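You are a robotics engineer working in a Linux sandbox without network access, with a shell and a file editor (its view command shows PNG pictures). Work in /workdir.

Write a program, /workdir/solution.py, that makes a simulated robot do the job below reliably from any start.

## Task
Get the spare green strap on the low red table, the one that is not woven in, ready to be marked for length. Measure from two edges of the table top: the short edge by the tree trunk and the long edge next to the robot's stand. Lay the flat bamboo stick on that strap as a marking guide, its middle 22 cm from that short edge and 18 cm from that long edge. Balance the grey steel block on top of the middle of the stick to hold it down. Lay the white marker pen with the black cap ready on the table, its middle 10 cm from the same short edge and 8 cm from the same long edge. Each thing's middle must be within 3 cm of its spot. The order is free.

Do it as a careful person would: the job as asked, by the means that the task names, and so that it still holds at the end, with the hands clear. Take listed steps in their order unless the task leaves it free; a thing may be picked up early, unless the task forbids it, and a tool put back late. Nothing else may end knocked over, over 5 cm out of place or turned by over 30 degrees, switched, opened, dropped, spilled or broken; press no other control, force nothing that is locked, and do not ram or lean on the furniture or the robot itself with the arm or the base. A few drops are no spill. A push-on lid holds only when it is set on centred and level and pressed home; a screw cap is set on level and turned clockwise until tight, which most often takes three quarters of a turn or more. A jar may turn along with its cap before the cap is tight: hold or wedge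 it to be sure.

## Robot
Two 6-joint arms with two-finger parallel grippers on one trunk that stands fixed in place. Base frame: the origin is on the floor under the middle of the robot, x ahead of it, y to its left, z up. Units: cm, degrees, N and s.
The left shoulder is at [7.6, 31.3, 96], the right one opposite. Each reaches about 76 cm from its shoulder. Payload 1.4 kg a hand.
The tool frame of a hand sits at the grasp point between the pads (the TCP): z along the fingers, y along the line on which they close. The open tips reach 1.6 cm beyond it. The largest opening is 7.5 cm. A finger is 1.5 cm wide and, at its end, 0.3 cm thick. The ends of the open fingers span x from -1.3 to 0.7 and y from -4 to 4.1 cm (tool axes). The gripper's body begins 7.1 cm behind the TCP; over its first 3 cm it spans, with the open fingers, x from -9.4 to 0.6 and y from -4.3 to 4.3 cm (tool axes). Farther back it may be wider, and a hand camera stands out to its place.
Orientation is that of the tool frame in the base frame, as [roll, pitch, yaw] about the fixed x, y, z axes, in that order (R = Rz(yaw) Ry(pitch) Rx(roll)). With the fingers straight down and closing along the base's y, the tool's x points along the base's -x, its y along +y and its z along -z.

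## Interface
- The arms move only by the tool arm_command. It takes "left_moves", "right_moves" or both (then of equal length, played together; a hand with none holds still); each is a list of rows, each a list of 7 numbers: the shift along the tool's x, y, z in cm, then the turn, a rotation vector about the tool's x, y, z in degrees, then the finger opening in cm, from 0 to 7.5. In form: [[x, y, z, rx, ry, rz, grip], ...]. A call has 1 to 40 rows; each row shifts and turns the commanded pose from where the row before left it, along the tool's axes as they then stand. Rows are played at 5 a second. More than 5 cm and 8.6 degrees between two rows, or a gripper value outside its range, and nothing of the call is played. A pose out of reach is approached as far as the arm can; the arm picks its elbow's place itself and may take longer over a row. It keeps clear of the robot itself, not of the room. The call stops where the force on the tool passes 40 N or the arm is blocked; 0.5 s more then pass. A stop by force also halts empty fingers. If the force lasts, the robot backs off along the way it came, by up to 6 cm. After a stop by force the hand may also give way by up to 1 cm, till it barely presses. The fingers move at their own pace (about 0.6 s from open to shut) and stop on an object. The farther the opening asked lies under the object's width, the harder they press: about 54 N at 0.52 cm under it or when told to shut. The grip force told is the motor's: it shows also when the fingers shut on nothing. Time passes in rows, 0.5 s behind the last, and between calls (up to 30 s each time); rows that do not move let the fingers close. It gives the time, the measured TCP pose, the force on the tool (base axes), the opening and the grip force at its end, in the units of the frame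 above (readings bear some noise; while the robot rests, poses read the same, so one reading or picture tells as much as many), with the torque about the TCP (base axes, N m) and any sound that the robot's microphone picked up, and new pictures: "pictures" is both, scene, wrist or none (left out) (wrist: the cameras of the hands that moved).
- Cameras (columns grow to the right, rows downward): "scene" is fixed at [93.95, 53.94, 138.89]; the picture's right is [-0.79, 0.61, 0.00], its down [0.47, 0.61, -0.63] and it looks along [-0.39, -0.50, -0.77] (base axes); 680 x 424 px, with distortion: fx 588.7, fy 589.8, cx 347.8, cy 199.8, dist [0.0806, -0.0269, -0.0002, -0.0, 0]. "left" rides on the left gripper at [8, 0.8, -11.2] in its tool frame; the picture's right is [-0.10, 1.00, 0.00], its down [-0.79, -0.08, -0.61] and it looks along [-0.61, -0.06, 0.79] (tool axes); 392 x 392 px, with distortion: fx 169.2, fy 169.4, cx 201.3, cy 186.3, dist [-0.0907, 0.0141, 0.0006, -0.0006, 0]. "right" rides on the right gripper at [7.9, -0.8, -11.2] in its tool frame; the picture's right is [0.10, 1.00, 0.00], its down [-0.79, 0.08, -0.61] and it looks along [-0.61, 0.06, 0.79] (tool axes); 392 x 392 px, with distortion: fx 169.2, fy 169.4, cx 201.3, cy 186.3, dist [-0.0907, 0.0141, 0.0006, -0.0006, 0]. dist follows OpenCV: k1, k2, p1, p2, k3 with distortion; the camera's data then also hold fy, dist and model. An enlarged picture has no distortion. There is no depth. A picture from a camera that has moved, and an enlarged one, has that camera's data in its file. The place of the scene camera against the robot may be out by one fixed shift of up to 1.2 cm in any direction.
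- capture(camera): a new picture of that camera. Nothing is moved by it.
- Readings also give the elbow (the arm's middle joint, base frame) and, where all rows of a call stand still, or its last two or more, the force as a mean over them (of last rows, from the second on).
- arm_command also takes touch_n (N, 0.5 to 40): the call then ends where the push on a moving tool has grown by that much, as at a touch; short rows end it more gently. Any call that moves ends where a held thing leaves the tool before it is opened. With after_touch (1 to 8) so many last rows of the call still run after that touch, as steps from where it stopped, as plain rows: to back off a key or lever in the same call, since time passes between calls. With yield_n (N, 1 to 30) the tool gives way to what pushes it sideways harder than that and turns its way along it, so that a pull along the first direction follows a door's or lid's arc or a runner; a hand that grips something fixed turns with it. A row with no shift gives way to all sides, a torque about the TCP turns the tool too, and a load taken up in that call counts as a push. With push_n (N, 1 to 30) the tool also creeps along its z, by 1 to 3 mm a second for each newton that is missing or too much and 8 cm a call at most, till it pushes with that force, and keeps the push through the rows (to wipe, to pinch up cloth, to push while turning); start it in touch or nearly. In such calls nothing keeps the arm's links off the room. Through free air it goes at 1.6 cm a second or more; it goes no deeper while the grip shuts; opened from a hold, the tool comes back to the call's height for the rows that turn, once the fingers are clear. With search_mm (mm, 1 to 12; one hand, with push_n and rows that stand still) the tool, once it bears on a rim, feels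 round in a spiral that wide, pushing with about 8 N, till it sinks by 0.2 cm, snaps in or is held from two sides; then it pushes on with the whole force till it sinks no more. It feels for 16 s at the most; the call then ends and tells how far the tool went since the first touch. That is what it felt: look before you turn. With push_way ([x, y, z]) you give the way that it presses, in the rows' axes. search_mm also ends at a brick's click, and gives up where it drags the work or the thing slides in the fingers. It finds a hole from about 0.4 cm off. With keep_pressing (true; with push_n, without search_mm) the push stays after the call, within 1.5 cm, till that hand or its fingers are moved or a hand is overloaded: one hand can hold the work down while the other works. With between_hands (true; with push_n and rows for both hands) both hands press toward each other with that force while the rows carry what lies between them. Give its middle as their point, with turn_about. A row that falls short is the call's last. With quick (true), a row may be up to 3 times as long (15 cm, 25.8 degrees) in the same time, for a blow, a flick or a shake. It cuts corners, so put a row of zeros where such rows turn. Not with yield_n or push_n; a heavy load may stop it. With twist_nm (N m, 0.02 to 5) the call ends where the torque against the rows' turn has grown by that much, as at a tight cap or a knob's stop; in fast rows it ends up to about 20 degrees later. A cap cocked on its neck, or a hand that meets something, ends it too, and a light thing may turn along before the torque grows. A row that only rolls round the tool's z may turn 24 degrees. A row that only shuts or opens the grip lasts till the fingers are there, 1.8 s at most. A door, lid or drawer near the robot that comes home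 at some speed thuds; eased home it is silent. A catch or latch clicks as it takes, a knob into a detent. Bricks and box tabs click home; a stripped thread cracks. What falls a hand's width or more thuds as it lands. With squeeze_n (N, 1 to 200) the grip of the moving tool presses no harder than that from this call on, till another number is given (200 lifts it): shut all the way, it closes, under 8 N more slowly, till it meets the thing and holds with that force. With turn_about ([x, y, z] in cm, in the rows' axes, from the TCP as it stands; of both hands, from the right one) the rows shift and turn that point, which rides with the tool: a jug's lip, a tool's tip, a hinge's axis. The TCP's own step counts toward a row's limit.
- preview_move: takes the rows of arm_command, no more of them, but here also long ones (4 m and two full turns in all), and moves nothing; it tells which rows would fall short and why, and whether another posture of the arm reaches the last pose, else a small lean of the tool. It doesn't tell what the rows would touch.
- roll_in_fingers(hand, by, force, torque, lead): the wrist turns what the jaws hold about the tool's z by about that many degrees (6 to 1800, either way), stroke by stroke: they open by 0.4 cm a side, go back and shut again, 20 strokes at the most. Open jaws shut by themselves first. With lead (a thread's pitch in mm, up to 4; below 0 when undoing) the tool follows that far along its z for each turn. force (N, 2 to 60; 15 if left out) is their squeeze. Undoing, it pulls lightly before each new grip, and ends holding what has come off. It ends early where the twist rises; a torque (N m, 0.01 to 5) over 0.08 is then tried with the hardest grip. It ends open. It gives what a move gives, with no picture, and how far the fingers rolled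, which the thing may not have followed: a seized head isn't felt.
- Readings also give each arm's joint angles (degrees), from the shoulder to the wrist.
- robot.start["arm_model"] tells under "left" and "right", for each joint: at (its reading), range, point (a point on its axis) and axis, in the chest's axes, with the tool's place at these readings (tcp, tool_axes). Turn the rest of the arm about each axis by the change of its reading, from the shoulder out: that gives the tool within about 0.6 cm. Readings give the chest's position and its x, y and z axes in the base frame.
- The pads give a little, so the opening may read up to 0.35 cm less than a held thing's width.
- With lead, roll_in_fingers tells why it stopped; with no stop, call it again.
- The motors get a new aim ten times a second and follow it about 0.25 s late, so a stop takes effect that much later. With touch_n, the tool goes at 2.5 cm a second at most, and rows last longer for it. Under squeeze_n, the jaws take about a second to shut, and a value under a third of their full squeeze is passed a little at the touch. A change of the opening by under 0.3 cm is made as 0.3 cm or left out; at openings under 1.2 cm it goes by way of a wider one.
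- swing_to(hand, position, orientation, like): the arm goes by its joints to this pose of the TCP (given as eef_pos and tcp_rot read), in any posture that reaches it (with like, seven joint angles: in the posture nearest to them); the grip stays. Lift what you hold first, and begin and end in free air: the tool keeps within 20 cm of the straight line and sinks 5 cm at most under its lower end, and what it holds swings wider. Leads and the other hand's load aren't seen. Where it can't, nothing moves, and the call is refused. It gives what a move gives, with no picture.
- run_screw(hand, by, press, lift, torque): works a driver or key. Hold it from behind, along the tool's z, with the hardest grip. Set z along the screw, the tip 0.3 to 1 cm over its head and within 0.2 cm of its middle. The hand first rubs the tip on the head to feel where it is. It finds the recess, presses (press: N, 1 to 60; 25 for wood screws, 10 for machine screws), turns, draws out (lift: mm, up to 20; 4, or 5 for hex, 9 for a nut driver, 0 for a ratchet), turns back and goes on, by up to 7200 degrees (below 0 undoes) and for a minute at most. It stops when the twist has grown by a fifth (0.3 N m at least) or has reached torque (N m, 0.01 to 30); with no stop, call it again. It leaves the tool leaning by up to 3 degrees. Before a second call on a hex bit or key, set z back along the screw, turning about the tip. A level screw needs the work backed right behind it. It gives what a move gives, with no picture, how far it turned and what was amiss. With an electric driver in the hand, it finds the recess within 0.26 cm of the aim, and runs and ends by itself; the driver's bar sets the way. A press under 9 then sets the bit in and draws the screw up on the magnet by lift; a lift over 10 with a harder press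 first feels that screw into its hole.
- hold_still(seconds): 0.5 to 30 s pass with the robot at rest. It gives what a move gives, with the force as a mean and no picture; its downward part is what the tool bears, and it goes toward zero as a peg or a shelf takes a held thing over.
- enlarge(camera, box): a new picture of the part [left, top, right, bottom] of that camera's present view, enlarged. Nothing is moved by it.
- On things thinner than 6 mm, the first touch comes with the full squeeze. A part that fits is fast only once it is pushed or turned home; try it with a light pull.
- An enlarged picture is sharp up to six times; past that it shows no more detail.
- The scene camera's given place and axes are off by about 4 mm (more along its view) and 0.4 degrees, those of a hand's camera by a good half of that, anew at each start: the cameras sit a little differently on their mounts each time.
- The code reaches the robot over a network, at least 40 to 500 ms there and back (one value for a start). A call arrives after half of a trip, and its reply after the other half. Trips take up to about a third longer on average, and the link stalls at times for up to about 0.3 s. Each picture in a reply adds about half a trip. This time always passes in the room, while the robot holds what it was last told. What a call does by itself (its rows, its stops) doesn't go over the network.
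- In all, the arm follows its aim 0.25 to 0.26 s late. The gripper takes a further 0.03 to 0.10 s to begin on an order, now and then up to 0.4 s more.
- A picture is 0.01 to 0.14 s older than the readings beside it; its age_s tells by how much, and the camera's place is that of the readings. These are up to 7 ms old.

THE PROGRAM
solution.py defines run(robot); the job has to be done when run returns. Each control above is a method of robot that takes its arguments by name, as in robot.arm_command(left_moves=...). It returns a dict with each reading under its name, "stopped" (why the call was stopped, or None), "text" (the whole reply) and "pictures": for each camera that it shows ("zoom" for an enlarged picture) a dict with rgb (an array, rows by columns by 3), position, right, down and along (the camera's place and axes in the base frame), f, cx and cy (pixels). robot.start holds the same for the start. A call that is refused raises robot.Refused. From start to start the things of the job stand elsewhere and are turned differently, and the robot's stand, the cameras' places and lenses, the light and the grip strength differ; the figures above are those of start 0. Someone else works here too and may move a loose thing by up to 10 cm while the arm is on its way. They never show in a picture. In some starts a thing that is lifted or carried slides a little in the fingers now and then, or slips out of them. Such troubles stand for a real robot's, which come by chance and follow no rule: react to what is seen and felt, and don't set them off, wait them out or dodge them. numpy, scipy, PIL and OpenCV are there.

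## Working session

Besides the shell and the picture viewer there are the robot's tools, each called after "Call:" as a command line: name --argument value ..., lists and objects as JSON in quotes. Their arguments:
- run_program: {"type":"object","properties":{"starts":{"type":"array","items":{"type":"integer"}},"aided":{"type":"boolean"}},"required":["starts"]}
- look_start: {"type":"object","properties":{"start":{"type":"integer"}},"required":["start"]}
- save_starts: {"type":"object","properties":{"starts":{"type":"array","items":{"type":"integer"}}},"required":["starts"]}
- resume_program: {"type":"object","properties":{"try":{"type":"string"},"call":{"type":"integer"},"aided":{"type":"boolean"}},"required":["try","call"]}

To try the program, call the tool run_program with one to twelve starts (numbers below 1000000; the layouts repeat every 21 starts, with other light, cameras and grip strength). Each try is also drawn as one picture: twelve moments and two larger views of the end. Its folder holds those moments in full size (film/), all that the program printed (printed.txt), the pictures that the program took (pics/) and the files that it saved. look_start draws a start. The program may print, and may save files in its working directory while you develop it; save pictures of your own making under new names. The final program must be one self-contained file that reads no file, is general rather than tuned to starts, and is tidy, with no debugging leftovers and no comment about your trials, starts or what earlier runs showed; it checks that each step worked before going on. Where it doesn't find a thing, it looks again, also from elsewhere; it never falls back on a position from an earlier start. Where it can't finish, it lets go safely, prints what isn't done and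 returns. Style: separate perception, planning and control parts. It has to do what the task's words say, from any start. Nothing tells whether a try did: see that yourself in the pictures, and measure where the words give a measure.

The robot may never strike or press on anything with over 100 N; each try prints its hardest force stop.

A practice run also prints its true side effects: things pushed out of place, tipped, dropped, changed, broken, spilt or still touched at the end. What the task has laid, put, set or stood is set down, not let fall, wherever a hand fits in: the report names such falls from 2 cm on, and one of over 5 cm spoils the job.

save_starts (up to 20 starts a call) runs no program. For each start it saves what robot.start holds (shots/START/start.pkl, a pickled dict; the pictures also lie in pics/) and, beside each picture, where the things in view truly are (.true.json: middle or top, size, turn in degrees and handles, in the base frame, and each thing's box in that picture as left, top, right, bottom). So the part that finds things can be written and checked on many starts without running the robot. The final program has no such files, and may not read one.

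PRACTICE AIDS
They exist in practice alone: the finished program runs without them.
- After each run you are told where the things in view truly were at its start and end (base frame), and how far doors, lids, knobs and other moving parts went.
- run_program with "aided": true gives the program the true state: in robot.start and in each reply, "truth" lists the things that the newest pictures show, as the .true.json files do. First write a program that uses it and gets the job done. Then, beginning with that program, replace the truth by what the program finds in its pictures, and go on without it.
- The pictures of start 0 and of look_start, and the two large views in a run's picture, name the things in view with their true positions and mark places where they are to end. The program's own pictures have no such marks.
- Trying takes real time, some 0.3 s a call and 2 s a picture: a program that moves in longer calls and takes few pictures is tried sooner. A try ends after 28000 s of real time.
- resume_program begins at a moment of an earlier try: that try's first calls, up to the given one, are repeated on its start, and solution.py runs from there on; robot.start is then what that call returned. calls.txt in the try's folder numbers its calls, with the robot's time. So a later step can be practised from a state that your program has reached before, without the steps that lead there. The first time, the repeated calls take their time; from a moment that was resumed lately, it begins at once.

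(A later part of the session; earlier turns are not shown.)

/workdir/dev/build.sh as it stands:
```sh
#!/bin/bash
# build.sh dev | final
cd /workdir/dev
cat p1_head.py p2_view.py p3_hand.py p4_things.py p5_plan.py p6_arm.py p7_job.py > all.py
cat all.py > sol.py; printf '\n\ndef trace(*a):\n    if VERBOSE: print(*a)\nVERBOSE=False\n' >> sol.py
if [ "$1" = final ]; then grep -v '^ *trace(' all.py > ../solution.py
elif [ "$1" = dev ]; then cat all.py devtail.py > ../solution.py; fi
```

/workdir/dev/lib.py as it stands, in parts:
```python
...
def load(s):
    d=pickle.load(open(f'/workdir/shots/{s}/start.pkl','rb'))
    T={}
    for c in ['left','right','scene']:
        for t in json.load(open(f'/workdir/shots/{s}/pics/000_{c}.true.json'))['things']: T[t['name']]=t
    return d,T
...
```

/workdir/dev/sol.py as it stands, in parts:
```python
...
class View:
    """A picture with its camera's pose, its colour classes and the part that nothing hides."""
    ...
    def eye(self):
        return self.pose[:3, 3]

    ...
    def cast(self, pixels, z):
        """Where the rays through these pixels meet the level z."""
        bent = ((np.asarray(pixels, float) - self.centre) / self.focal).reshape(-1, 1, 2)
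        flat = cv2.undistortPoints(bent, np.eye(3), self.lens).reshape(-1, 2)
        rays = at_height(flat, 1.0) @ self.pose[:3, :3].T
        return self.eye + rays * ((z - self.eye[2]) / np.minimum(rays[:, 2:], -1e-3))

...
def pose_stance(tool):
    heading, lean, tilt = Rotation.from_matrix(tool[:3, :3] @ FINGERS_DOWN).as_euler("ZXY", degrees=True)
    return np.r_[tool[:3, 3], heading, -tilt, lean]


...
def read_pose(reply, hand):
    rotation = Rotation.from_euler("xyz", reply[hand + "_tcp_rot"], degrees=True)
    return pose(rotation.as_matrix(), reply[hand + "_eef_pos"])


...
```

View /workdir/dev/w.png

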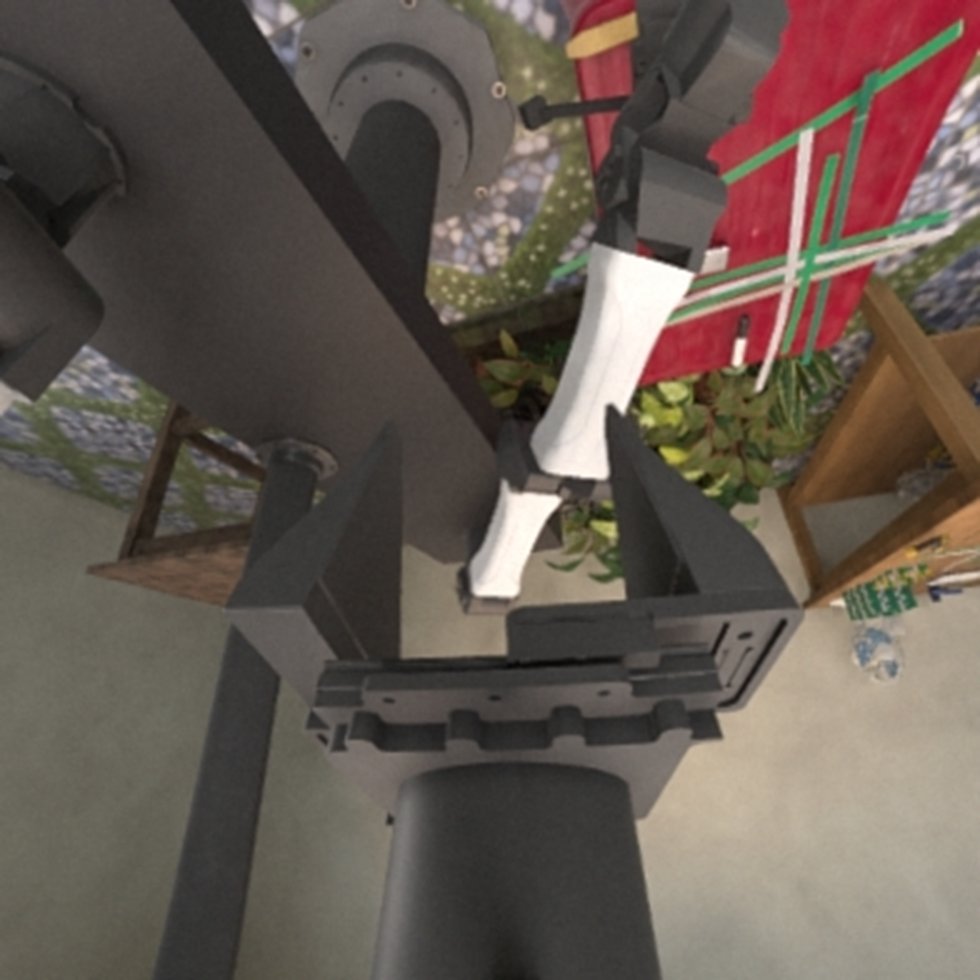

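```bash
cd /workdir/dev; ./build.sh x; cat > t_beam.py <<'EOF'
import json, numpy as np, pickle
from PIL import Image
from sol import *
np.set_printoptions(precision=1, suppress=True, linewidth=200)
p=json.load(open('../runs/033_start223/pics/080_left.json')); p['rgb']=np.array(Image.open('../runs/033_start223/v0.png'))
v=View(p)
top=np.array([(175,0),(300,185),(400,320),(495,443)])/2.5; low=np.array([(243,0),(350,170),(430,305)])/2.5
for z in (87,88,89.3,90): print(z, v.cast(top,z)[:,:2].ravel())
for z in (80,82,84,86): print(z, v.cast(low,z)[:,:2].ravel())
for run,h in (('009_start13','right'),('010_start13','right'),('009_start4','right'),('009_start13','left'),('009_start1','left'),('030_start223','right')):
    print(run,h)
    for e in pickle.load(open(f'../runs/{run}/log.pkl','rb')):
        if e[0]=='send' and e[1]==h:
            r=e[5]; el=np.array(r[h+'_elbow'])
            if el[0]<24.5 and el[2]<94.8:
                rd=pose_stance(np.linalg.inv(e[4])@read_pose(r,h))
                print('  ',el,np.array(r[h+'_joint angles'])[:4],'lag',(rd-e[2])[:3],'F',np.array(r[h+'_ft_force']),e[3])
EOF
python3 t_beam.py | head -120
```

```text
87 [16.9 31.6 16.5 23.9 16.6 14.2 17.1 -2.4]
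88 [17.5 31.5 17.1 24.2 17.2 14.9 17.6 -1. ]
89.3 [18.2 31.4 17.9 24.6 17.9 15.8 18.4  0.9]
90 [18.6 31.4 18.3 24.7 18.3 16.3 18.8  1.9]
80 [16.1 30.6 16.1 21.5 15.8  9.8]
82 [17.1 30.6 17.1 22.1 16.7 11.2]
84 [18.  30.6 18.  22.7 17.7 12.5]
86 [18.9 30.5 18.9 23.2 18.6 13.9]
009_start13 right
   [17.5 -4.  94.7] [66.2 92.8  0.  54.3] lag [-0.   0.5  0.8] F [ -4.4 -10.    8.8] 0.0
   [17.5 -4.1 94.6] [66.2 93.1  0.  53.6] lag [0.  0.5 0.8] F [-1.6 -0.9  3.3] 0.0
   [17.3 -4.  94.6] [66.4 93.1  0.  53.4] lag [-0.   1.7  1.1] F [0.1 4.2 0.2] 0.0
010_start13 right
   [19.3 -5.1 93.4] [61.9 95.7  0.  46.3] lag [0.3 0.1 0.5] F [-3.7 -6.4  4.6] 0.0
   [19.2 -5.1 92.5] [62.  97.6  0.  42.4] lag [0.2 0.4 0.5] F [ -5.5 -10.8   7.7] 0.0
   [19.3 -5.2 92.4] [61.8 97.9  0.  42.5] lag [0.4 0.6 0.6] F [1.9 4.5 0.3] 0.0
   [19.3 -5.2 92.5] [61.8 97.6  0.  43.4] lag [0.4 0.7 0.9] F [-1.  -2.3  5.5] 0.0
   [19.3 -5.2 92.6] [61.8 97.5  0.  43.7] lag [0.6 0.9 1.2] F [2.5 6.8 0.6] 0.0
   [19.3 -5.2 92.6] [61.8 97.4  0.  43.6] lag [0.1 0.1 0.1] F [-2.1 -4.3  2.9] 0.0
   [19.3 -5.1 92.7] [61.8 97.2  0.  44. ] lag [ 0.2  0.3 -0.2] F [ 2.8  7.5 -5.6] 0.0
   [19.3 -5.1 93.1] [61.9 96.4  0.  45.6] lag [ 0.1  0.2 -0.3] F [ 3.3  6.8 -4.6] 0.0
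   [19.3 -5.1 93.1] [61.8 96.2  0.  45.7] lag [-0.  -0.2 -0.5] F [-2.7 -4.7  1.1] 0.0
   [19.3 -5.1 93.2] [61.9 96.2  0.  44.9] lag [-0.1 -0.3 -0.3] F [-0.1  2.  -0.4] 0.0
   [19.3 -5.1 93.1] [61.9 96.2  0.  44.6] lag [ 0.1 -0.1 -0.1] F [1.3 3.7 0.1] 0.0
   [19.3 -5.1 93.2] [61.9 96.2  0.  44.6] lag [ 0.  -0.1 -0.1] F [ 1.1  2.  -0.5] 0.0
009_start4 right
   [22.2 -8.5 87.3] [ 53.1 109.2   0.   16.9] lag [ 0.1 -0.2  0.5] F [-1.5 -1.8  4.6] 0.0
   [22.1 -8.5 87.1] [ 53.2 109.6   0.   15.8] lag [-0.1 -1.   1.3] F [ 0.5 -0.3  1.4] 0.0
   [21.9 -8.6 86.5] [ 53.3 111.    0.   13.6] lag [-0.3 -0.9  1.6] F [ 0.2  0.  -0.3] 0.0
   [22.  -8.6 86.6] [ 53.2 110.8   0.   14.4] lag [-0.  -0.  -0.2] F [1.  0.1 0. ] 0.0
   [22.7 -7.6 91. ] [ 53.4 101.    0.   32.7] lag [-0.4 -0.5 -1.3] F [ 6.5  9.9 -8.8] 0.0
   [22.6 -8.1 89.3] [ 52.8 104.8   0.   26.3] lag [0.5 0.3 0.6] F [-5.  -7.2  6.5] 0.0
   [22.3 -8.5 87.6] [ 52.9 108.6   0.   20.7] lag [ 0.4 -0.1  0.3] F [-3.6 -4.7  2.8] 0.0
   [22.3 -8.5 87.4] [ 52.9 109.1   0.   19.5] lag [ 0.3 -0.3  1.2] F [-1.  -1.8  2.1] 0.0
   [22.1 -8.7 86.6] [ 53.  110.8   0.   16.4] lag [ 0.2 -0.3  1. ] F [0.2 0.3 0.7] 0.0
   [22.1 -8.7 86.6] [ 53.  110.8   0.   16.4] lag [ 0.2 -0.3  1. ] F [0.8 0.3 0.8] 0.0
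   [23.1 -7.5 93.7] [52.8 94.9  0.  42.9] lag [-0.7 -0.8 -0.2] F [ 3.5  5.7 -4. ] 0.0
   [23.1 -7.4 93.7] [52.9 94.9  0.  42.6] lag [-0.6 -1.  -0.1] F [-5.2 -8.2  3.3] 0.0
009_start13 left
   [23.7  8.8 89.6] [ 50.2 103.9   0.   24. ] lag [-0.1  0.4  0.2] F [1.4 0.2 1. ] 0.0
   [23.5  8.4 90.3] [ 51.  102.4   0.   31.7] lag [-0.   0.1  0.2] F [-2.3  4.5  3.5] 0.0
   [23.3  8.6 89.4] [ 51.  104.5   0.   29. ] lag [ 0.  -0.   0.5] F [-4.8  5.6  5.3] 0.0
   [23.4  8.6 89.3] [ 50.9 104.8   0.   28.6] lag [ 0.1 -0.1  0.7] F [0.  1.5 2. ] 0.0
   [23.2  8.8 88.4] [ 50.9 106.8   0.   24.9] lag [ 0.2 -0.2  0.6] F [-1.   1.6  2.9] 0.0
   [23.1  8.9 88.1] [ 50.9 107.5   0.   23.8] lag [ 0.6 -0.4  1. ] F [ 2.3 -3.2 -1.1] 0.0
   [23.1  8.9 88. ] [ 50.9 107.5   0.   23.8] lag [ 0.5 -0.4  1. ] F [ 1.2 -1.7  1.2] 0.0
   [23.   9.1 87.4] [ 50.9 109.    0.   21. ] lag [ 0.6 -0.4  0.9] F [ 1.  -1.7 -0.4] 0.0
   [23.7  8.2 91.8] [50.9 99.2  0.  38.7] lag [-1.1  1.1 -1.5] F [ 0.   1.8 -2.1] 0.0
009_start1 left
   [23.8  9.4 88.1] [ 49.2 107.3   0.   15.4] lag [ 1.  -0.5  1.1] F [1.5 0.5 1.9] 0.0
   [23.5  8.4 90.3] [ 51.  102.4   0.   31.9] lag [ 0.2  0.6 -0. ] F [ 2.  -1.7 -1.6] 0.0
   [23.   8.3 89.4] [ 51.8 104.4   0.   25.9] lag [ 0.   0.7 -0.1] F [ 2.  -1.6 -1.8] 0.0
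   [23.   8.4 89. ] [ 51.8 105.4   0.   23.9] lag [ 0.   0.5 -0.2] F [-2.3  3.2  3.5] 0.0
   [22.9  8.5 88.5] [ 51.8 106.5   0.   22. ] lag [0.1 0.4 0. ] F [-2.7  2.2  2.1] 0.0
   [22.9  8.5 88.5] [ 51.8 106.5   0.   22.1] lag [0.1 0.4 0. ] F [ 0.9 -0.7 -1. ] 0.0
   [22.8  8.6 88.2] [ 51.8 107.2   0.   20.2] lag [0.2 0.3 0.2] F [-1.7  1.7  2. ] 0.0
   [23.9  8.1 93.3] [50.8 95.8  0.  42.6] lag [-0.6  1.3 -1.4] F [ 0.   0.4 -2.2] 0.0
030_start223 right
   [20.5 -5.9 92.1] [58.9 98.4  0.  37.6] lag [0.4 0.1 0.4] F [-3.5 -7.5  4.6] 0.0
   [20.8 -6.2 91.8] [58.1 99.1  0.  30.8] lag [2.  1.1 3.1] F [ -6.6 -15.2  12.2] 0.0
   [21.3 -6.6 91.2] [ 56.8 100.5   0.   27.3] lag [5.1 2.3 7. ] F [-0.6 -8.4 11.3] 0.0
   [20.7 -5.9 93.2] [58.6 96.2  0.  37.6] lag [1.3 1.  2.4] F [ 4.6  8.7 -4.7] 0.0
```

```bash
cd /workdir; cat > solution.py <<'EOF'
import numpy as np
from scipy.spatial.transform import Rotation as R
np.set_printoptions(precision=1, suppress=True, linewidth=200)
def P(r,p):
    m=np.eye(4); m[:3,:3]=r; m[:3,3]=p; return m
def run(robot):
    s=robot.start; h='right'; m=s['arm_model'][h]
    print(m)
    def fk(q):
        link=P(np.array(s['chest axes']).T,s['chest position']); pts=[]
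        for ax,pt,at,a in zip(m['axis'],m['point'],m['at'],q):
            r=R.from_rotvec(np.array(ax)*(a-at),degrees=True).as_matrix(); pt=np.array(pt)
            pts.append((link@np.r_[pt,1])[:3])
            link=link@P(r,pt-r@pt)
        return link@P(np.array(m['tool_axes']).T,m['tcp']),pts
    now=P(R.from_euler('xyz',s[h+'_tcp_rot'],degrees=True).as_matrix(),s[h+'_eef_pos'])
    q0=np.array(s[h+'_joint angles']); print(q0, fk(q0)[0][:3,3], now[:3,3])
    for j1 in (45,52,58,64,70):
      for j3 in (25,50):
        qs=[np.array([j1,j2,0,j3,q0[4]+(j2-q0[1])*0-(j3-q0[3])-(j2-q0[1]),q0[5],q0[6]]) for j2 in np.arange(82,118,2.0)]
        poses=[now]+[fk(q)[0] for q in qs]
        rows=[]
        for a,b in zip(poses,poses[1:]):
            d=np.linalg.inv(a)@b; rows.append([*d[:3,3].tolist(),*R.from_matrix(d[:3,:3]).as_rotvec(degrees=True).tolist(),5.0])
        try: print(j1,j3,robot.preview_move(right_moves=rows)['text'][:500])
        except robot.Refused as e: print(j1,j3,e)
EOF
```

```text
(no output)
```

Call:
resume_program --try "030_start223" --call 52

```text
start 223: the program ran to its end; ended at 97 s after 10 calls; force stops 0; side effects: none; picture: runs/034_start223/film.png
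truly, at the start (base frame, cm): bamboo packing stick middle [42.0, 14.4, 52.3], turned 180.0 degrees; red table top top [55.0, -15.0, 52.0], turned 88.0 degrees; steel weight middle [45.7, -1.3, 53.3], turned 90.0 degrees; marker pen middle [55.6, -38.2, 52.9], turned 90.0 degrees; spare strap on the red table middle [49.5, -5.3, 52.1], its own corners [[36.2, -10.7, 52.0], [60.9, -2.4, 52.1], [73.4, 4.6, 52.3], [24.5, -11.7, 52.4]], 100% lying open; second long strap on the red table middle [58.7, -25.8, 52.1], its own corners [[34.4, -30.6, 52.1], [83.4, -24.1, 52.3], [78.7, -22.9, 52.1], [50.7, -25.5, 52.1]], 100% lying open; fourth long strap on the red table middle [61.1, -21.6, 52.1], its own corners [[37.5, -23.4, 52.1], [84.8, -21.4, 51.9], [84.8, -19.9, 51.9], [37.4, -21.9, 52.1]], 100% lying open; low table middle [55.0, -15.0, 26.0], turned 88.0 degrees; far cross strap on the red table middle [61.8, -28.8, 52.2], its own corners [[63.4, -41.5, 52.0], [62.4, -18.7, 52.2], [59.2, -2.0, 52.2], [60.7, -55.6, 52.7]], 100% lying open; first long strap on the red table middle [62.6, -27.0, 52.1], its own corners [[39.7, -30.3, 52.0], [85.7, -25.3, 51.5], [85.6, -23.8, 51.5], [39.5, -28.8, 52.0]], 100% lying open; third long strap on the red table middle [64.2, -23.4, 52.6], its own corners [[42.4, -25.6, 52.7], [86.2, -23.8, 52.8], [76.5, -22.0, 52.8], [49.3, -23.3, 52.7]], 100% lying open; middle cross strap on the red table middle [64.8, -25.7, 52.1], its own corners [[65.9, -45.3, 52.1], [64.8, -6.1, 52.3], [63.4, -6.1, 52.3], [64.4, -45.3, 52.1]], 100% lying open; near cross strap on the red table middle [68.0, -22.9, 52.3], its own corners [[70.5, -41.7, 52.1], [67.1, -3.3, 52.2], [64.2, 3.2, 54.1], [69.1, -49.5, 52.9]], 100% lying open
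truly, at the end (base frame, cm): bamboo packing stick middle [42.0, 14.4, 52.3], turned 180.0 degrees; red table top top [55.0, -15.0, 52.0], turned 88.0 degrees; steel weight middle [44.8, -16.4, 53.2], turned -2.0 degrees; marker pen middle [55.6, -38.2, 52.9], turned 90.0 degrees; spare strap on the red table middle [49.6, -5.3, 52.1], its own corners [[36.3, -10.7, 52.0], [61.0, -2.5, 52.0], [73.5, 4.5, 52.3], [24.6, -11.7, 52.4]], 100% lying open; low table middle [55.0, -15.0, 26.0], turned 88.0 degrees; fourth long strap on the red table middle [61.1, -21.6, 52.1], its own corners [[37.5, -23.4, 52.1], [84.8, -21.4, 51.9], [84.8, -19.9, 51.9], [37.4, -21.9, 52.1]], 100% lying open; second long strap on the red table middle [58.7, -25.8, 52.1], its own corners [[34.4, -30.6, 52.1], [83.4, -24.1, 52.3], [78.7, -22.9, 52.1], [50.7, -25.5, 52.1]], 100% lying open; third long strap on the red table middle [64.2, -23.4, 52.6], its own corners [[42.4, -25.6, 52.7], [86.2, -23.8, 52.8], [76.5, -22.0, 52.8], [49.3, -23.3, 52.6]], 100% lying open
88.0, 88.0], [2.0, 178.0], [-118.0, 118.0]], 'point': [[6.0, -30.0, -4.09], [7.94, -29.52, 0.0], [7.94, -29.52, 0.0], [24.75, -25.39, 19.93], [45.22, -20.35, 6.07], [49.15, -19.39, -1.28], [45.35, -20.29, -4.86]], 'axis': [[0.0, 0.0, 1.0], [-0.2388, 0.9711, 0.0], [0.0, 0.0, 0.0], [-0.2388, 0.9711, 0.0], [-0.2388, 0.9711, 0.0], [-0.971, -0.2388, -0.0137], [0.0114, 0.0109, -0.9999]], 'slides': [False, False, False, False, False, False, False], 'tcp': [41.1, -20.15, -18.01], 'tool_axes': [[-0.9999, 0.0011, -0.0114], [0.001, 0.9999, 0.0109], [0.0114, 0.0109, -0.9999]]}
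[ 58.9  98.4   0.   37.6  22.2 113.8  55.8] [37.9 16.3 55.4] [37.9 16.3 55.4]
45 25 every row is in reach
45 50 every row is in reach
52 25 right hand would fall short: row 18 (row 18: the arm would meet the robot's body; short by 1.2 cm and 0.0 degrees; no clear posture reaches the last pose from here; it does with the tool turned by [25.0, -4.0, 15.0] degrees about the base axes)
52 50 right hand would fall short: row 18 (row 18: the arm would meet the robot's body; short by 1.4 cm and 0.0 degrees; no clear posture reaches the last pose from here; it does with the tool turned by [13.0, -2.0, 8.0] degrees about the base axes)
58 25 right hand would fall short: row 13, 14, 15, 16, 17, 18 (row 13: the arm would meet the robot's body; short by 1.2 cm and 0.0 degrees; no clear posture reaches the last pose from here; it does with the tool turned by [26.0, -2.0, 15.0] degrees about the base axes)
58 50 right hand would fall short: row 13, 14, 15, 16, 17, 18 (row 13: the arm would meet the robot's body; short by 0.4 cm and 0.0 degrees; no clear posture reaches the last pose from here)
64 25 right hand would fall short: row 6, 7, 8, 9, 10, 11, 12, 13, 14, 15, 16, 17, 18 (row 6: the arm would meet the other arm; short by 1.2 cm and 0.0 degrees; no clear posture reaches the last pose from here)
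64 50 right hand would fall short: row 12, 13, 14, 15, 16, 17, 18 (row 12: the arm would meet the robot's body; short by 1.5 cm and 0.0 degrees; no clear posture reaches the last pose from here)
70 25 right hand would fall short: row 1, 2, 7, 8, 9, 10, 11, 12, 13, 14, 15, 16, 17, 18 (row 1: the arm would meet the robot's body; short by 2.6 cm and 1.0 degrees; no clear posture reaches the last pose from here)
70 50 right hand would fall short: row 8, 9, 10, 11, 12, 13, 14, 15, 16, 17, 18 (row 8: the arm would meet the robot's body; short by 0.3 cm and 0.0 degrees; no clear posture reaches the last pose from here)
```

```bash
cd /workdir; cp dev/solution_v21.py solution.py
```

```text
(no output)
```

```bash
cd /workdir; cat > dev/probe_beam.py <<'EOF'
import numpy as np
from scipy.spatial.transform import Rotation as R
np.set_printoptions(precision=1, suppress=True, linewidth=200)
def P(r,p):
    m=np.eye(4); m[:3,:3]=r; m[:3,3]=p; return m
def run(robot):
  s=robot.start
  for h,o,sg in (('right','left',1),('left','right',-1)):
    def fk(q,h=h):
        m=s['arm_model'][h]
        link=P(np.array(s['chest axes']).T,s['chest position'])
        for ax,pt,at,a in zip(m['axis'],m['point'],m['at'],q):
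            r=R.from_rotvec(np.array(ax)*(a-at),degrees=True).as_matrix(); pt=np.array(pt)
            link=link@P(r,pt-r@pt)
        return link@P(np.array(m['tool_axes']).T,m['tcp'])
    def swing(h,q):
        t=fk(q,h); return robot.swing_to(hand=h,position=t[:3,3].tolist(),orientation=R.from_matrix(t[:3,:3]).as_euler('xyz',degrees=True).tolist(),like=list(map(float,q)))
    swing(h,[0,30,0,100,20,90,0]); swing(o,[-40,20,0,110,20,90,0])
    for j1 in (46,52,58,64):
      for j3 in (25,50):
        Q=lambda j2: np.array([j1,j2,0,j3,120-j2-j3,90,0.])
        try: r=swing(h,Q(84))
        except robot.Refused as e: print(h,j1,j3,e); continue
        out='none'
        for j2 in np.arange(84,116,2.0):
            d=np.linalg.inv(fk(Q(j2)))@fk(Q(j2+2))
            r=robot.arm_command(**{h+'_moves':[[*d[:3,3].tolist(),*R.from_matrix(d[:3,:3]).as_rotvec(degrees=True).tolist(),5.0]]})
            notes=[k for k in r if 'leant' in k or 'reach' in k or 'meet' in k]+([r['stopped']] if r['stopped'] else [])
            if notes or r[h+'_eef_pos'][2]<59: out=notes; break
        print(h,j1,j3,np.array(r[h+'_joint angles'])[:4],np.array(r[h+'_elbow']),r[h+'_eef_pos'][2],out)
        swing(h,Q(80))
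EOF
cp dev/probe_beam.py solution.py
```

```text
(no output)
```

Call:
run_program --starts '[223,0]' --aided true

```text
start 223: the program ran to its end; ended at 172 s after 163 calls; force stops 3, the hardest at 40 N; side effects: none; picture: runs/035_start223/film.png
truly, at the start (base frame, cm): bamboo packing stick middle [42.0, 14.4, 52.3], turned 180.0 degrees; red table top top [55.0, -15.0, 52.0], turned 88.0 degrees; steel weight middle [45.7, -1.3, 53.3], turned 90.0 degrees; marker pen middle [55.6, -38.2, 52.9], turned 90.0 degrees; spare strap on the red table middle [49.5, -5.3, 52.1], its own corners [[36.2, -10.7, 52.0], [60.9, -2.4, 52.1], [73.4, 4.6, 52.3], [24.5, -11.7, 52.4]], 100% lying open; second long strap on the red table middle [58.7, -25.8, 52.1], its own corners [[34.4, -30.6, 52.1], [83.4, -24.1, 52.3], [78.7, -22.9, 52.1], [50.7, -25.5, 52.1]], 100% lying open; fourth long strap on the red table middle [61.1, -21.6, 52.1], its own corners [[37.5, -23.4, 52.1], [84.8, -21.4, 51.9], [84.8, -19.9, 51.9], [37.4, -21.9, 52.1]], 100% lying open; low table middle [55.0, -15.0, 26.0], turned 88.0 degrees; far cross strap on the red table middle [61.8, -28.8, 52.2], its own corners [[63.4, -41.5, 52.0], [62.4, -18.7, 52.2], [59.2, -2.0, 52.2], [60.7, -55.6, 52.7]], 100% lying open; first long strap on the red table middle [62.6, -27.0, 52.1], its own corners [[39.7, -30.3, 52.0], [85.7, -25.3, 51.5], [85.6, -23.8, 51.5], [39.5, -28.8, 52.0]], 100% lying open; third long strap on the red table middle [64.2, -23.4, 52.6], its own corners [[42.4, -25.6, 52.7], [86.2, -23.8, 52.8], [76.5, -22.0, 52.8], [49.3, -23.3, 52.7]], 100% lying open; middle cross strap on the red table middle [64.8, -25.7, 52.1], its own corners [[65.9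, -45.3, 52.1], [64.8, -6.1, 52.3], [63.4, -6.1, 52.3], [64.4, -45.3, 52.1]], 100% lying open; near cross strap on the red table middle [68.0, -22.9, 52.3], its own corners [[70.5, -41.7, 52.1], [67.1, -3.3, 52.2], [64.2, 3.2, 54.1], [69.1, -49.5, 52.9]], 100% lying open
truly, at the end (base frame, cm): bamboo packing stick middle [42.0, 14.4, 52.3], turned 180.0 degrees; red table top top [55.0, -15.0, 52.0], turned 88.0 degrees; steel weight middle [45.7, -1.3, 53.3], turned 90.0 degrees; marker pen middle [55.6, -38.2, 52.9], turned 90.0 degrees; second long strap on the red table middle [58.7, -25.8, 52.1], its own corners [[34.4, -30.6, 52.1], [83.4, -24.1, 52.3], [78.7, -22.9, 52.1], [50.7, -25.5, 52.1]], 100% lying open; far cross strap on the red table middle [61.8, -28.8, 52.2], its own corners [[63.4, -41.5, 52.0], [62.4, -18.7, 52.2], [59.2, -2.0, 52.2], [60.7, -55.6, 52.7]], 100% lying open; first long strap on the red table middle [62.6, -27.0, 52.1], its own corners [[39.7, -30.3, 52.0], [85.7, -25.3, 51.5], [85.6, -23.8, 51.5], [39.5, -28.8, 52.0]], 100% lying open; fourth long strap on the red table middle [61.1, -21.6, 52.1], its own corners [[37.5, -23.4, 52.1], [84.8, -21.4, 51.9], [84.8, -19.9, 51.9], [37.4, -21.9, 52.1]], 100% lying open; third long strap on the red table middle [64.2, -23.4, 52.6], its own corners [[42.4, -25.6, 52.7], [86.2, -23.8, 52.8], [76.5, -22.0, 52.8], [49.3, -23.3, 52.7]], 100% lying open; middle cross strap on the red table middle [64.8, -25.7, 52.1], its own corners [[65.9, -45.3, 52.1], [64.8, -6.1, 52.3], [63.4, -6.1, 52.3], [64.4, -45.3, 52.1]], 100% lying open; low table middle [55.0, -15.0, 26.0], turned 88.0 degrees; spare strap on the red table middle [49.5, -5.3, 52.1], its own corners [[36.2, -10.7, 52.0], [60.9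, -2.4, 52.1], [73.4, 4.6, 52.3], [24.5, -11.7, 52.4]], 100% lying open; near cross strap on the red table middle [68.0, -22.9, 52.3], its own corners [[70.5, -41.7, 52.1], [67.1, -3.3, 52.2], [64.2, 3.2, 54.1], [69.1, -49.5, 52.9]], 100% lying open
right 46 25 [46.3 90.8  0.  28.9] [25.6 -9.5 95.6] 71.18 ['stopped in row 1 (right hand): the force on the tool passed its limit at 40 N (the readings are from after the stop); the commanded pose is now the measured one']
right 46 50 [46.2 99.2  0.  49.4] [25.4 -9.7 91.8] 58.38 []
right 52 25 [52.2 90.4  0.  28.1] [23.4 -7.6 95.8] 72.4 ['stopped in row 1 (right hand): the force on the tool passed its limit at 40 N (the readings are from after the stop); the commanded pose is now the measured one']
right 52 50 [52.3 98.9  0.  50.4] [23.2 -7.8 91.9] 58.27 []
right 58 25 [58.2 94.6  0.  27.7] [20.9 -5.9 93.9] 68.8 ['stopped in row 1 (right hand): the force on the tool passed its limit at 40 N (the readings are from after the stop); the commanded pose is now the measured one']
right 58 50 [58.3 99.7  0.  49.3] [20.7 -6.2 91.6] 57.79 []
right 64 25 [64.1 91.7  0.  24.7] [18.4 -4.5 95.2] 74.05 ['the right forearm leant on something, up to 5 N']
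right 64 50 [64.2 99.2  0.  49.8] [18.2 -4.7 91.8] 58.3 []
left 46 25 [ 46.1 108.5   0.   26.9] [24.7 10.5 87.6] 58.7 []
left 46 50 [46.1 99.2  0.  50.3] [25.5  9.8 91.8] 57.84 []
left 52 25 [ 52.1 109.5   0.   24.7] [22.5  8.8 87.2] 58.65 []
left 52 50 [52.1 99.3  0.  50. ] [23.2  7.9 91.7] 57.99 []
left 58 25 [ 58.2 104.4   0.   25.7] [20.5  6.6 89.4] 62.37 ['left hand out of reach, approached as far as the arm can']
left 58 50 [58.1 99.   0.  50.4] [20.8  6.2 91.8] 57.94 []
left 64 25 [ 64.  102.8   0.   25.7] [18.1  5.1 90.2] 63.87 ['left hand out of reach, approached as far as the arm can']
left 64 50 [64.  99.2  0.  49.7] [18.3  4.8 91.8] 58.25 []

start 0: the program ran to its end; ended at 237 s after 176 calls; force stops 1, the hardest at 40 N; side effects: none; picture: runs/035_start0/film.png
truly, at the start (base frame, cm): bamboo packing stick middle [64.2, 15.8, 52.3], turned -180.0 degrees; red table top top [55.0, -10.0, 52.0], turned 88.0 degrees; steel weight middle [47.6, 6.3, 53.2], turned 90.0 degrees; marker pen middle [37.4, -30.3, 52.9], turned 90.0 degrees; second long strap on the red table middle [58.7, -20.8, 52.1], its own corners [[34.4, -25.6, 52.0], [83.4, -19.1, 52.3], [78.7, -17.9, 52.1], [50.7, -20.5, 52.1]], 100% lying open; spare strap on the red table middle [49.5, -0.3, 52.1], its own corners [[36.2, -5.7, 52.0], [60.9, 2.6, 52.0], [73.4, 9.6, 52.3], [24.5, -6.7, 52.4]], 100% lying open; low table middle [55.0, -10.0, 26.0], turned 88.0 degrees; fourth long strap on the red table middle [61.1, -16.6, 52.1], its own corners [[37.5, -18.4, 52.1], [84.8, -16.4, 51.9], [84.8, -14.9, 51.9], [37.4, -16.9, 52.1]], 100% lying open; far cross strap on the red table middle [61.8, -23.8, 52.2], its own corners [[63.4, -36.5, 52.0],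 [62.4, -13.7, 52.2], [59.2, 3.0, 52.2], [60.7, -50.6, 52.7]], 100% lying open; first long strap on the red table middle [62.6, -22.0, 52.1], its own corners [[39.7, -25.3, 52.0], [85.7, -20.3, 51.5], [85.6, -18.8, 51.5], [39.5, -23.8, 52.0]], 100% lying open; third long strap on the red table middle [64.2, -18.4, 52.6], its own corners [[42.4, -20.6, 52.7], [86.2, -18.8, 52.8], [76.5, -17.0, 52.8], [49.3, -18.3, 52.7]], 100% lying open; middle cross strap on the red table middle [64.8, -20.7, 52.1], its own corners [[65.9, -40.3, 52.1], [64.8, -1.1, 52.3], [63.4, -1.1, 52.3], [64.4, -40.3, 52.1]], 100% lying open; near cross strap on the red table middle [68.0, -17.9, 52.3], its own corners [[70.5, -36.7, 52.1], [67.1, 1.7, 52.2], [64.2, 8.2, 54.1], [69.1, -44.5, 52.9]], 100% lying open
truly, at the end (base frame, cm): bamboo packing stick middle [64.2, 15.8, 52.3], turned -180.0 degrees; red table top top [55.0, -10.0, 52.0], turned 88.0 degrees; steel weight middle [47.6, 6.3, 53.2], turned 90.0 degrees; marker pen middle [37.4, -30.3, 52.9], turned 90.0 degrees; second long strap on the red table middle [58.7, -20.8, 52.1], its own corners [[34.4, -25.6, 52.0], [83.4, -19.1, 52.3], [78.7, -17.9, 52.1], [50.7, -20.5, 52.1]], 100% lying open; far cross strap on the red table middle [61.8, -23.8, 52.2], its own corners [[63.4, -36.5, 52.0], [62.4, -13.7, 52.2], [59.2, 3.0, 52.2], [60.7, -50.6, 52.7]], 100% lying open; first long strap on the red table middle [62.6, -22.0, 52.1], its own corners [[39.7, -25.3, 52.0], [85.7, -20.3, 51.5], [85.6, -18.8, 51.5], [39.5, -23.8, 52.0]], 100% lying open; fourth long strap on the red table middle [61.1, -16.6, 52.1], its own corners [[37.5, -18.4, 52.1], [84.8, -16.4, 51.9], [84.8, -14.9, 51.9], [37.4, -16.9, 52.1]], 100% lying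 open; middle cross strap on the red table middle [64.8, -20.7, 52.1], its own corners [[65.9, -40.3, 52.1], [64.8, -1.1, 52.3], [63.4, -1.1, 52.3], [64.4, -40.3, 52.1]], 100% lying open; third long strap on the red table middle [64.2, -18.4, 52.6], its own corners [[42.4, -20.6, 52.7], [86.2, -18.8, 52.8], [76.5, -17.0, 52.8], [49.3, -18.3, 52.7]], 100% lying open; low table middle [55.0, -10.0, 26.0], turned 88.0 degrees; near cross strap on the red table middle [68.0, -17.9, 52.3], its own corners [[70.5, -36.7, 52.1], [67.1, 1.7, 52.2], [64.2, 8.2, 54.1], [69.1, -44.5, 52.9]], 100% lying open; spare strap on the red table middle [49.5, -0.3, 52.1], its own corners [[36.2, -5.7, 52.0], [60.9, 2.6, 52.0], [73.4, 9.6, 52.3], [24.5, -6.7, 52.4]], 100% lying open
right 46 25 [ 46.1 109.    0.   25.6] [ 24.7 -10.6  87.4] 58.82 []
right 46 50 [46.2 99.2  0.  50.2] [25.4 -9.8 91.8] 57.95 []
right 52 25 [ 52.1 110.6   0.   23.2] [22.4 -8.9 86.7] 58.44 []
right 52 50 [52.2 99.3  0.  50.7] [23.2 -7.8 91.7] 57.73 []
right 58 25 [ 58.1 103.8   0.   25.1] [20.6 -6.5 89.7] 63.59 ['right hand out of reach, approached as far as the arm can', 'the right forearm leant on something, up to 8 N']
right 58 50 [58.1 99.4  0.  50. ] [20.8 -6.2 91.7] 57.93 []
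right 64 25 [ 64.1 100.9   0.   23.8] [18.2 -4.9 91. ] 66.65 ['the right forearm leant on something, up to 31 N']
right 64 50 [64.2 99.6  0.  50. ] [18.2 -4.8 91.6] 57.52 []
left 46 25 [46.2 91.5  0.  25.9] [25.7  9.5 95.3] 71.77 ['stopped in row 1 (left hand): the force on the tool passed its limit at 40 N (the readings are from after the stop); the commanded pose is now the measured one']
left 46 50 [46.3 99.5  0.  49.5] [25.4  9.7 91.6] 58.0 []
left 52 25 [ 52.1 108.6   0.   26.5] [22.6  8.7 87.6] 58.63 []
left 52 50 [52.2 99.7  0.  49.5] [23.2  7.8 91.6] 57.63 []
left 58 25 [58.1 98.1  0.  25.8] [20.9  6.1 92.3] 68.45 ['the left forearm leant on something, up to 5 N']
left 58 50 [58.2 98.6  0.  51. ] [20.8  6.1 92.1] 58.37 []
left 64 25 [64.2 94.8  0.  26. ] [18.3  4.5 93.8] 70.57 ['the left forearm leant on something, up to 29 N']
left 64 50 [64.3 98.8  0.  50.6] [18.2  4.7 92. ] 58.26 []
```

```bash
cd /workdir; cp dev/solution_v21.py solution.py; cat runs/035_start223/printed.txt runs/035_start0/printed.txt
```

```text
right 46 25 [46.3 90.8  0.  28.9] [25.6 -9.5 95.6] 71.18 ['stopped in row 1 (right hand): the force on the tool passed its limit at 40 N (the readings are from after the stop); the commanded pose is now the measured one']
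right 46 50 [46.2 99.2  0.  49.4] [25.4 -9.7 91.8] 58.38 []
right 52 25 [52.2 90.4  0.  28.1] [23.4 -7.6 95.8] 72.4 ['stopped in row 1 (right hand): the force on the tool passed its limit at 40 N (the readings are from after the stop); the commanded pose is now the measured one']
right 52 50 [52.3 98.9  0.  50.4] [23.2 -7.8 91.9] 58.27 []
right 58 25 [58.2 94.6  0.  27.7] [20.9 -5.9 93.9] 68.8 ['stopped in row 1 (right hand): the force on the tool passed its limit at 40 N (the readings are from after the stop); the commanded pose is now the measured one']
right 58 50 [58.3 99.7  0.  49.3] [20.7 -6.2 91.6] 57.79 []
right 64 25 [64.1 91.7  0.  24.7] [18.4 -4.5 95.2] 74.05 ['the right forearm leant on something, up to 5 N']
right 64 50 [64.2 99.2  0.  49.8] [18.2 -4.7 91.8] 58.3 []
left 46 25 [ 46.1 108.5   0.   26.9] [24.7 10.5 87.6] 58.7 []
left 46 50 [46.1 99.2  0.  50.3] [25.5  9.8 91.8] 57.84 []
left 52 25 [ 52.1 109.5   0.   24.7] [22.5  8.8 87.2] 58.65 []
left 52 50 [52.1 99.3  0.  50. ] [23.2  7.9 91.7] 57.99 []
left 58 25 [ 58.2 104.4   0.   25.7] [20.5  6.6 89.4] 62.37 ['left hand out of reach, approached as far as the arm can']
left 58 50 [58.1 99.   0.  50.4] [20.8  6.2 91.8] 57.94 []
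left 64 25 [ 64.  102.8   0.   25.7] [18.1  5.1 90.2] 63.87 ['left hand out of reach, approached as far as the arm can']
left 64 50 [64.  99.2  0.  49.7] [18.3  4.8 91.8] 58.25 []
right 46 25 [ 46.1 109.    0.   25.6] [ 24.7 -10.6  87.4] 58.82 []
right 46 50 [46.2 99.2  0.  50.2] [25.4 -9.8 91.8] 57.95 []
right 52 25 [ 52.1 110.6   0.   23.2] [22.4 -8.9 86.7] 58.44 []
right 52 50 [52.2 99.3  0.  50.7] [23.2 -7.8 91.7] 57.73 []
right 58 25 [ 58.1 103.8   0.   25.1] [20.6 -6.5 89.7] 63.59 ['right hand out of reach, approached as far as the arm can', 'the right forearm leant on something, up to 8 N']
right 58 50 [58.1 99.4  0.  50. ] [20.8 -6.2 91.7] 57.93 []
right 64 25 [ 64.1 100.9   0.   23.8] [18.2 -4.9 91. ] 66.65 ['the right forearm leant on something, up to 31 N']
right 64 50 [64.2 99.6  0.  50. ] [18.2 -4.8 91.6] 57.52 []
left 46 25 [46.2 91.5  0.  25.9] [25.7  9.5 95.3] 71.77 ['stopped in row 1 (left hand): the force on the tool passed its limit at 40 N (the readings are from after the stop); the commanded pose is now the measured one']
left 46 50 [46.3 99.5  0.  49.5] [25.4  9.7 91.6] 58.0 []
left 52 25 [ 52.1 108.6   0.   26.5] [22.6  8.7 87.6] 58.63 []
left 52 50 [52.2 99.7  0.  49.5] [23.2  7.8 91.6] 57.63 []
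left 58 25 [58.1 98.1  0.  25.8] [20.9  6.1 92.3] 68.45 ['the left forearm leant on something, up to 5 N']
left 58 50 [58.2 98.6  0.  51. ] [20.8  6.1 92.1] 58.37 []
left 64 25 [64.2 94.8  0.  26. ] [18.3  4.5 93.8] 70.57 ['the left forearm leant on something, up to 29 N']
left 64 50 [64.3 98.8  0.  50.6] [18.2  4.7 92. ] 58.26 []
```

```bash
cd /workdir; cat > dev/probe_beam.py <<'EOF'
import numpy as np
from scipy.spatial.transform import Rotation as R
np.set_printoptions(precision=1, suppress=True, linewidth=200)
def P(r,p):
    m=np.eye(4); m[:3,:3]=r; m[:3,3]=p; return m
def run(robot):
  s=robot.start; f=open('out.txt','w')
  for h,o,sg in (('right','left',1),('left','right',-1)):
    def fk(q,h=h):
        m=s['arm_model'][h]
        link=P(np.array(s['chest axes']).T,s['chest position'])
        for ax,pt,at,a in zip(m['axis'],m['point'],m['at'],q):
            r=R.from_rotvec(np.array(ax)*(a-at),degrees=True).as_matrix(); pt=np.array(pt)
            link=link@P(r,pt-r@pt)
        return link@P(np.array(m['tool_axes']).T,m['tcp'])
    def swing(h,q):
        t=fk(q,h); return robot.swing_to(hand=h,position=t[:3,3].tolist(),orientation=R.from_matrix(t[:3,:3]).as_euler('xyz',degrees=True).tolist(),like=list(map(float,q)))
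    swing(h,[0,30,0,100,20,90,0]); swing(o,[-40,20,0,110,20,90,0])
    for j1 in (52,58,64):
      for j3 in (22,35,48):
        Q=lambda j2: np.array([j1,j2,0,j3,max(95-j2-j3,-80),90,0.])
        try: r=swing(h,Q(84))
        except robot.Refused as e: print(h,j1,j3,e,file=f); continue
        out='none'; cur=fk(Q(84)); stops=0
        for j2 in np.arange(84,118,2.0):
            d=np.linalg.inv(cur)@fk(Q(j2+2))
            try: r=robot.arm_command(**{h+'_moves':[[*d[:3,3].tolist(),*R.from_matrix(d[:3,:3]).as_rotvec(degrees=True).tolist(),5.0]]})
            except robot.Refused: r=swing(h,Q(j2+2))
            cur=fk(Q(j2+2))
            if r['stopped']: stops+=1; cur=P(R.from_euler('xyz',r[h+'_tcp_rot'],degrees=True).as_matrix(),r[h+'_eef_pos'])
            notes=[k[:45] for k in r if 'leant' in k or 'reach' in k or 'meet' in k]
            if notes or r[h+'_eef_pos'][2]<60: out=notes; break
        print(h,j1,j3,np.array(r[h+'_joint angles'])[:4],np.array(r[h+'_elbow']),r[h+'_eef_pos'][2],stops,out,file=f,flush=True)
        swing(h,Q(80))
EOF
cp dev/probe_beam.py solution.py
```

```text
(no output)
```

Call:
run_program --starts '[223,0]' --aided true

```text
start 223: the program crashed; ended at 130 s after 127 calls; force stops 2, the hardest at 40 N; side effects: none; picture: runs/036_start223/film.png
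truly, at the start (base frame, cm): bamboo packing stick middle [42.0, 14.4, 52.3], turned 180.0 degrees; red table top top [55.0, -15.0, 52.0], turned 88.0 degrees; steel weight middle [45.7, -1.3, 53.3], turned 90.0 degrees; marker pen middle [55.6, -38.2, 52.9], turned 90.0 degrees; spare strap on the red table middle [49.5, -5.3, 52.1], its own corners [[36.2, -10.7, 52.0], [60.9, -2.4, 52.1], [73.4, 4.6, 52.3], [24.5, -11.7, 52.4]], 100% lying open; second long strap on the red table middle [58.7, -25.8, 52.1], its own corners [[34.4, -30.6, 52.1], [83.4, -24.1, 52.3], [78.7, -22.9, 52.1], [50.7, -25.5, 52.1]], 100% lying open; fourth long strap on the red table middle [61.1, -21.6, 52.1], its own corners [[37.5, -23.4, 52.1], [84.8, -21.4, 51.9], [84.8, -19.9, 51.9], [37.4, -21.9, 52.1]], 100% lying open; low table middle [55.0, -15.0, 26.0], turned 88.0 degrees; far cross strap on the red table middle [61.8, -28.8, 52.2], its own corners [[63.4, -41.5, 52.0], [62.4, -18.7, 52.2], [59.2, -2.0, 52.2], [60.7, -55.6, 52.7]], 100% lying open; first long strap on the red table middle [62.6, -27.0, 52.1], its own corners [[39.7, -30.3, 52.0], [85.7, -25.3, 51.5], [85.6, -23.8, 51.5], [39.5, -28.8, 52.0]], 100% lying open; third long strap on the red table middle [64.2, -23.4, 52.6], its own corners [[42.4, -25.6, 52.7], [86.2, -23.8, 52.8], [76.5, -22.0, 52.8], [49.3, -23.3, 52.7]], 100% lying open; middle cross strap on the red table middle [64.8, -25.7, 52.1], its own corners [[65.9, -45.3, 52.1], [64.8, -6.1, 52.3], [63.4, -6.1, 52.3], [64.4, -45.3, 52.1]], 100% lying open; near cross strap on the red table middle [68.0, -22.9, 52.3], its own corners [[70.5, -41.7, 52.1], [67.1, -3.3, 52.2], [64.2, 3.2, 54.1], [69.1, -49.5, 52.9]], 100% lying open
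truly, at the end (base frame, cm): bamboo packing stick middle [42.0, 14.4, 52.3], turned 180.0 degrees; red table top top [55.0, -15.0, 52.0], turned 88.0 degrees; steel weight middle [45.7, -1.3, 53.3], turned 90.0 degrees; marker pen middle [55.6, -38.2, 52.9], turned 90.0 degrees
Traceback (most recent call last):
  File "solution.py", line 18, in run
    swing(h,[0,30,0,100,20,90,0]); swing(o,[-40,20,0,110,20,90,0])
    ~~~~~^^^^^^^^^^^^^^^^^^^^^^^^
  File "solution.py", line 17, in swing
    t=fk(q,h); return robot.swing_to(hand=h,position=t[:3,3].tolist(),orientation=R.from_matrix(t[:3,:3]).as_euler('xyz',degrees=True).tolist(),like=list(map(float,q)))
                      ~~~~~~~~~~~~~~^^^^^^^^^^^^^^^^^^^^^^^^^^^^^^^^^^^^^^^^^^^^^^^^^^^^^^^^^^^^^^^^^^^^^^^^^^^^^^^^^^^^^^^^^^^^^^^^^^^^^^^^^^^^^^^^^^^^^^^^^^^^^^^^^^^^
Refused: it found no way there; nothing moved

start 0: the program crashed; ended at 172 s after 130 calls; force stops 0; side effects: none; picture: runs/036_start0/film.png
truly, at the start (base frame, cm): bamboo packing stick middle [64.2, 15.8, 52.3], turned -180.0 degrees; red table top top [55.0, -10.0, 52.0], turned 88.0 degrees; steel weight middle [47.6, 6.3, 53.2], turned 90.0 degrees; marker pen middle [37.4, -30.3, 52.9], turned 90.0 degrees; second long strap on the red table middle [58.7, -20.8, 52.1], its own corners [[34.4, -25.6, 52.0], [83.4, -19.1, 52.3], [78.7, -17.9, 52.1], [50.7, -20.5, 52.1]], 100% lying open; spare strap on the red table middle [49.5, -0.3, 52.1], its own corners [[36.2, -5.7, 52.0], [60.9, 2.6, 52.0], [73.4, 9.6, 52.3], [24.5, -6.7, 52.4]], 100% lying open; low table middle [55.0, -10.0, 26.0], turned 88.0 degrees; fourth long strap on the red table middle [61.1, -16.6, 52.1], its own corners [[37.5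, -18.4, 52.1], [84.8, -16.4, 51.9], [84.8, -14.9, 51.9], [37.4, -16.9, 52.1]], 100% lying open; far cross strap on the red table middle [61.8, -23.8, 52.2], its own corners [[63.4, -36.5, 52.0], [62.4, -13.7, 52.2], [59.2, 3.0, 52.2], [60.7, -50.6, 52.7]], 100% lying open; first long strap on the red table middle [62.6, -22.0, 52.1], its own corners [[39.7, -25.3, 52.0], [85.7, -20.3, 51.5], [85.6, -18.8, 51.5], [39.5, -23.8, 52.0]], 100% lying open; third long strap on the red table middle [64.2, -18.4, 52.6], its own corners [[42.4, -20.6, 52.7], [86.2, -18.8, 52.8], [76.5, -17.0, 52.8], [49.3, -18.3, 52.7]], 100% lying open; middle cross strap on the red table middle [64.8, -20.7, 52.1], its own corners [[65.9, -40.3, 52.1], [64.8, -1.1, 52.3], [63.4, -1.1, 52.3], [64.4, -40.3, 52.1]], 100% lying open; near cross strap on the red table middle [68.0, -17.9, 52.3], its own corners [[70.5, -36.7, 52.1], [67.1, 1.7, 52.2], [64.2, 8.2, 54.1], [69.1, -44.5, 52.9]], 100% lying open
truly, at the end (base frame, cm): bamboo packing stick middle [64.2, 15.8, 52.3], turned -180.0 degrees; red table top top [55.0, -10.0, 52.0], turned 88.0 degrees; steel weight middle [47.6, 6.3, 53.2], turned 90.0 degrees; marker pen middle [37.4, -30.3, 52.9], turned 90.0 degrees
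Traceback (most recent call last):
  File "solution.py", line 18, in run
    swing(h,[0,30,0,100,20,90,0]); swing(o,[-40,20,0,110,20,90,0])
    ~~~~~^^^^^^^^^^^^^^^^^^^^^^^^
  File "solution.py", line 17, in swing
    t=fk(q,h); return robot.swing_to(hand=h,position=t[:3,3].tolist(),orientation=R.from_matrix(t[:3,:3]).as_euler('xyz',degrees=True).tolist(),like=list(map(float,q)))
                      ~~~~~~~~~~~~~~^^^^^^^^^^^^^^^^^^^^^^^^^^^^^^^^^^^^^^^^^^^^^^^^^^^^^^^^^^^^^^^^^^^^^^^^^^^^^^^^^^^^^^^^^^^^^^^^^^^^^^^^^^^^^^^^^^^^^^^^^^^^^^^^^^^^
Refused: it found no way there; nothing moved
```

```bash
cd /workdir; cp dev/solution_v21.py solution.py; cat runs/036_start223/out.txt; echo; cat runs/036_start0/out.txt
```

```text
right 52 22 [ 52.4 108.8   0.   41.7] [22.5 -8.6 87.5] 61.18 1 none
right 52 35 [ 52.3 112.1   0.   34.5] [22.2 -9.1 86. ] 63.3 0 ['right hand out of reach, approached as far as']
right 52 48 [ 52.4 110.4   0.   46.9] [22.3 -8.8 86.8] 63.94 0 ['right hand out of reach, approached as far as']
right 58 22 [ 58.1 102.6   0.   41. ] [20.7 -6.4 90.3] 66.41 0 ['the right forearm leant on something, up to 9']
right 58 35 [ 57.9 100.9   0.   36.5] [20.8 -6.4 91. ] 71.33 0 ['the right forearm leant on something, up to 9']
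right 58 48 [ 58.1 104.1   0.   48.4] [20.6 -6.6 89.6] 64.37 0 ['the right forearm leant on something, up to 8']
right 64 22 [64.1 91.2  0.  25.7] [18.4 -4.5 95.5] 84.4 2 ['the right forearm leant on something, up to 2']
right 64 35 [64.2 96.8  0.  35.9] [18.3 -4.6 92.9] 74.27 0 ['the right forearm leant on something, up to 1']
right 64 48 [ 64.2 100.2   0.   48.7] [18.2 -4.8 91.3] 67.29 0 ['the right forearm leant on something, up to 2']

right 52 22 [ 52.2 114.4   0.   25.1] [22.  -9.4 85.1] 64.13 0 ['right hand out of reach, approached as far as']
right 52 35 [ 52.1 113.4   0.   34.7] [22.1 -9.3 85.5] 62.1 0 ['right hand out of reach, approached as far as']
right 52 48 [ 52.2 111.    0.   46.3] [22.3 -8.9 86.6] 63.37 0 ['right hand out of reach, approached as far as']
right 58 22 [ 58.1 103.1   0.   22.3] [20.6 -6.5 90. ] 74.33 0 ['the right forearm leant on something, up to 5']
right 58 35 [ 58.1 105.    0.   34.5] [20.5 -6.6 89.2] 68.23 0 ['right hand out of reach, approached as far as']
right 58 48 [ 58.1 105.1   0.   47.6] [20.5 -6.6 89.1] 63.77 0 ['right hand out of reach, approached as far as']
right 64 22 [ 64.2 100.4   0.   21.3] [18.2 -4.8 91.2] 77.61 0 ['the right forearm leant on something, up to 3']
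right 64 35 [ 64.1 102.    0.   33.9] [18.1 -5.  90.5] 70.57 0 ['the right forearm leant on something, up to 9']
right 64 48 [ 64.2 101.9   0.   48.4] [18.1 -4.9 90.5] 65.84 0 ['right hand out of reach, approached as far as']
```

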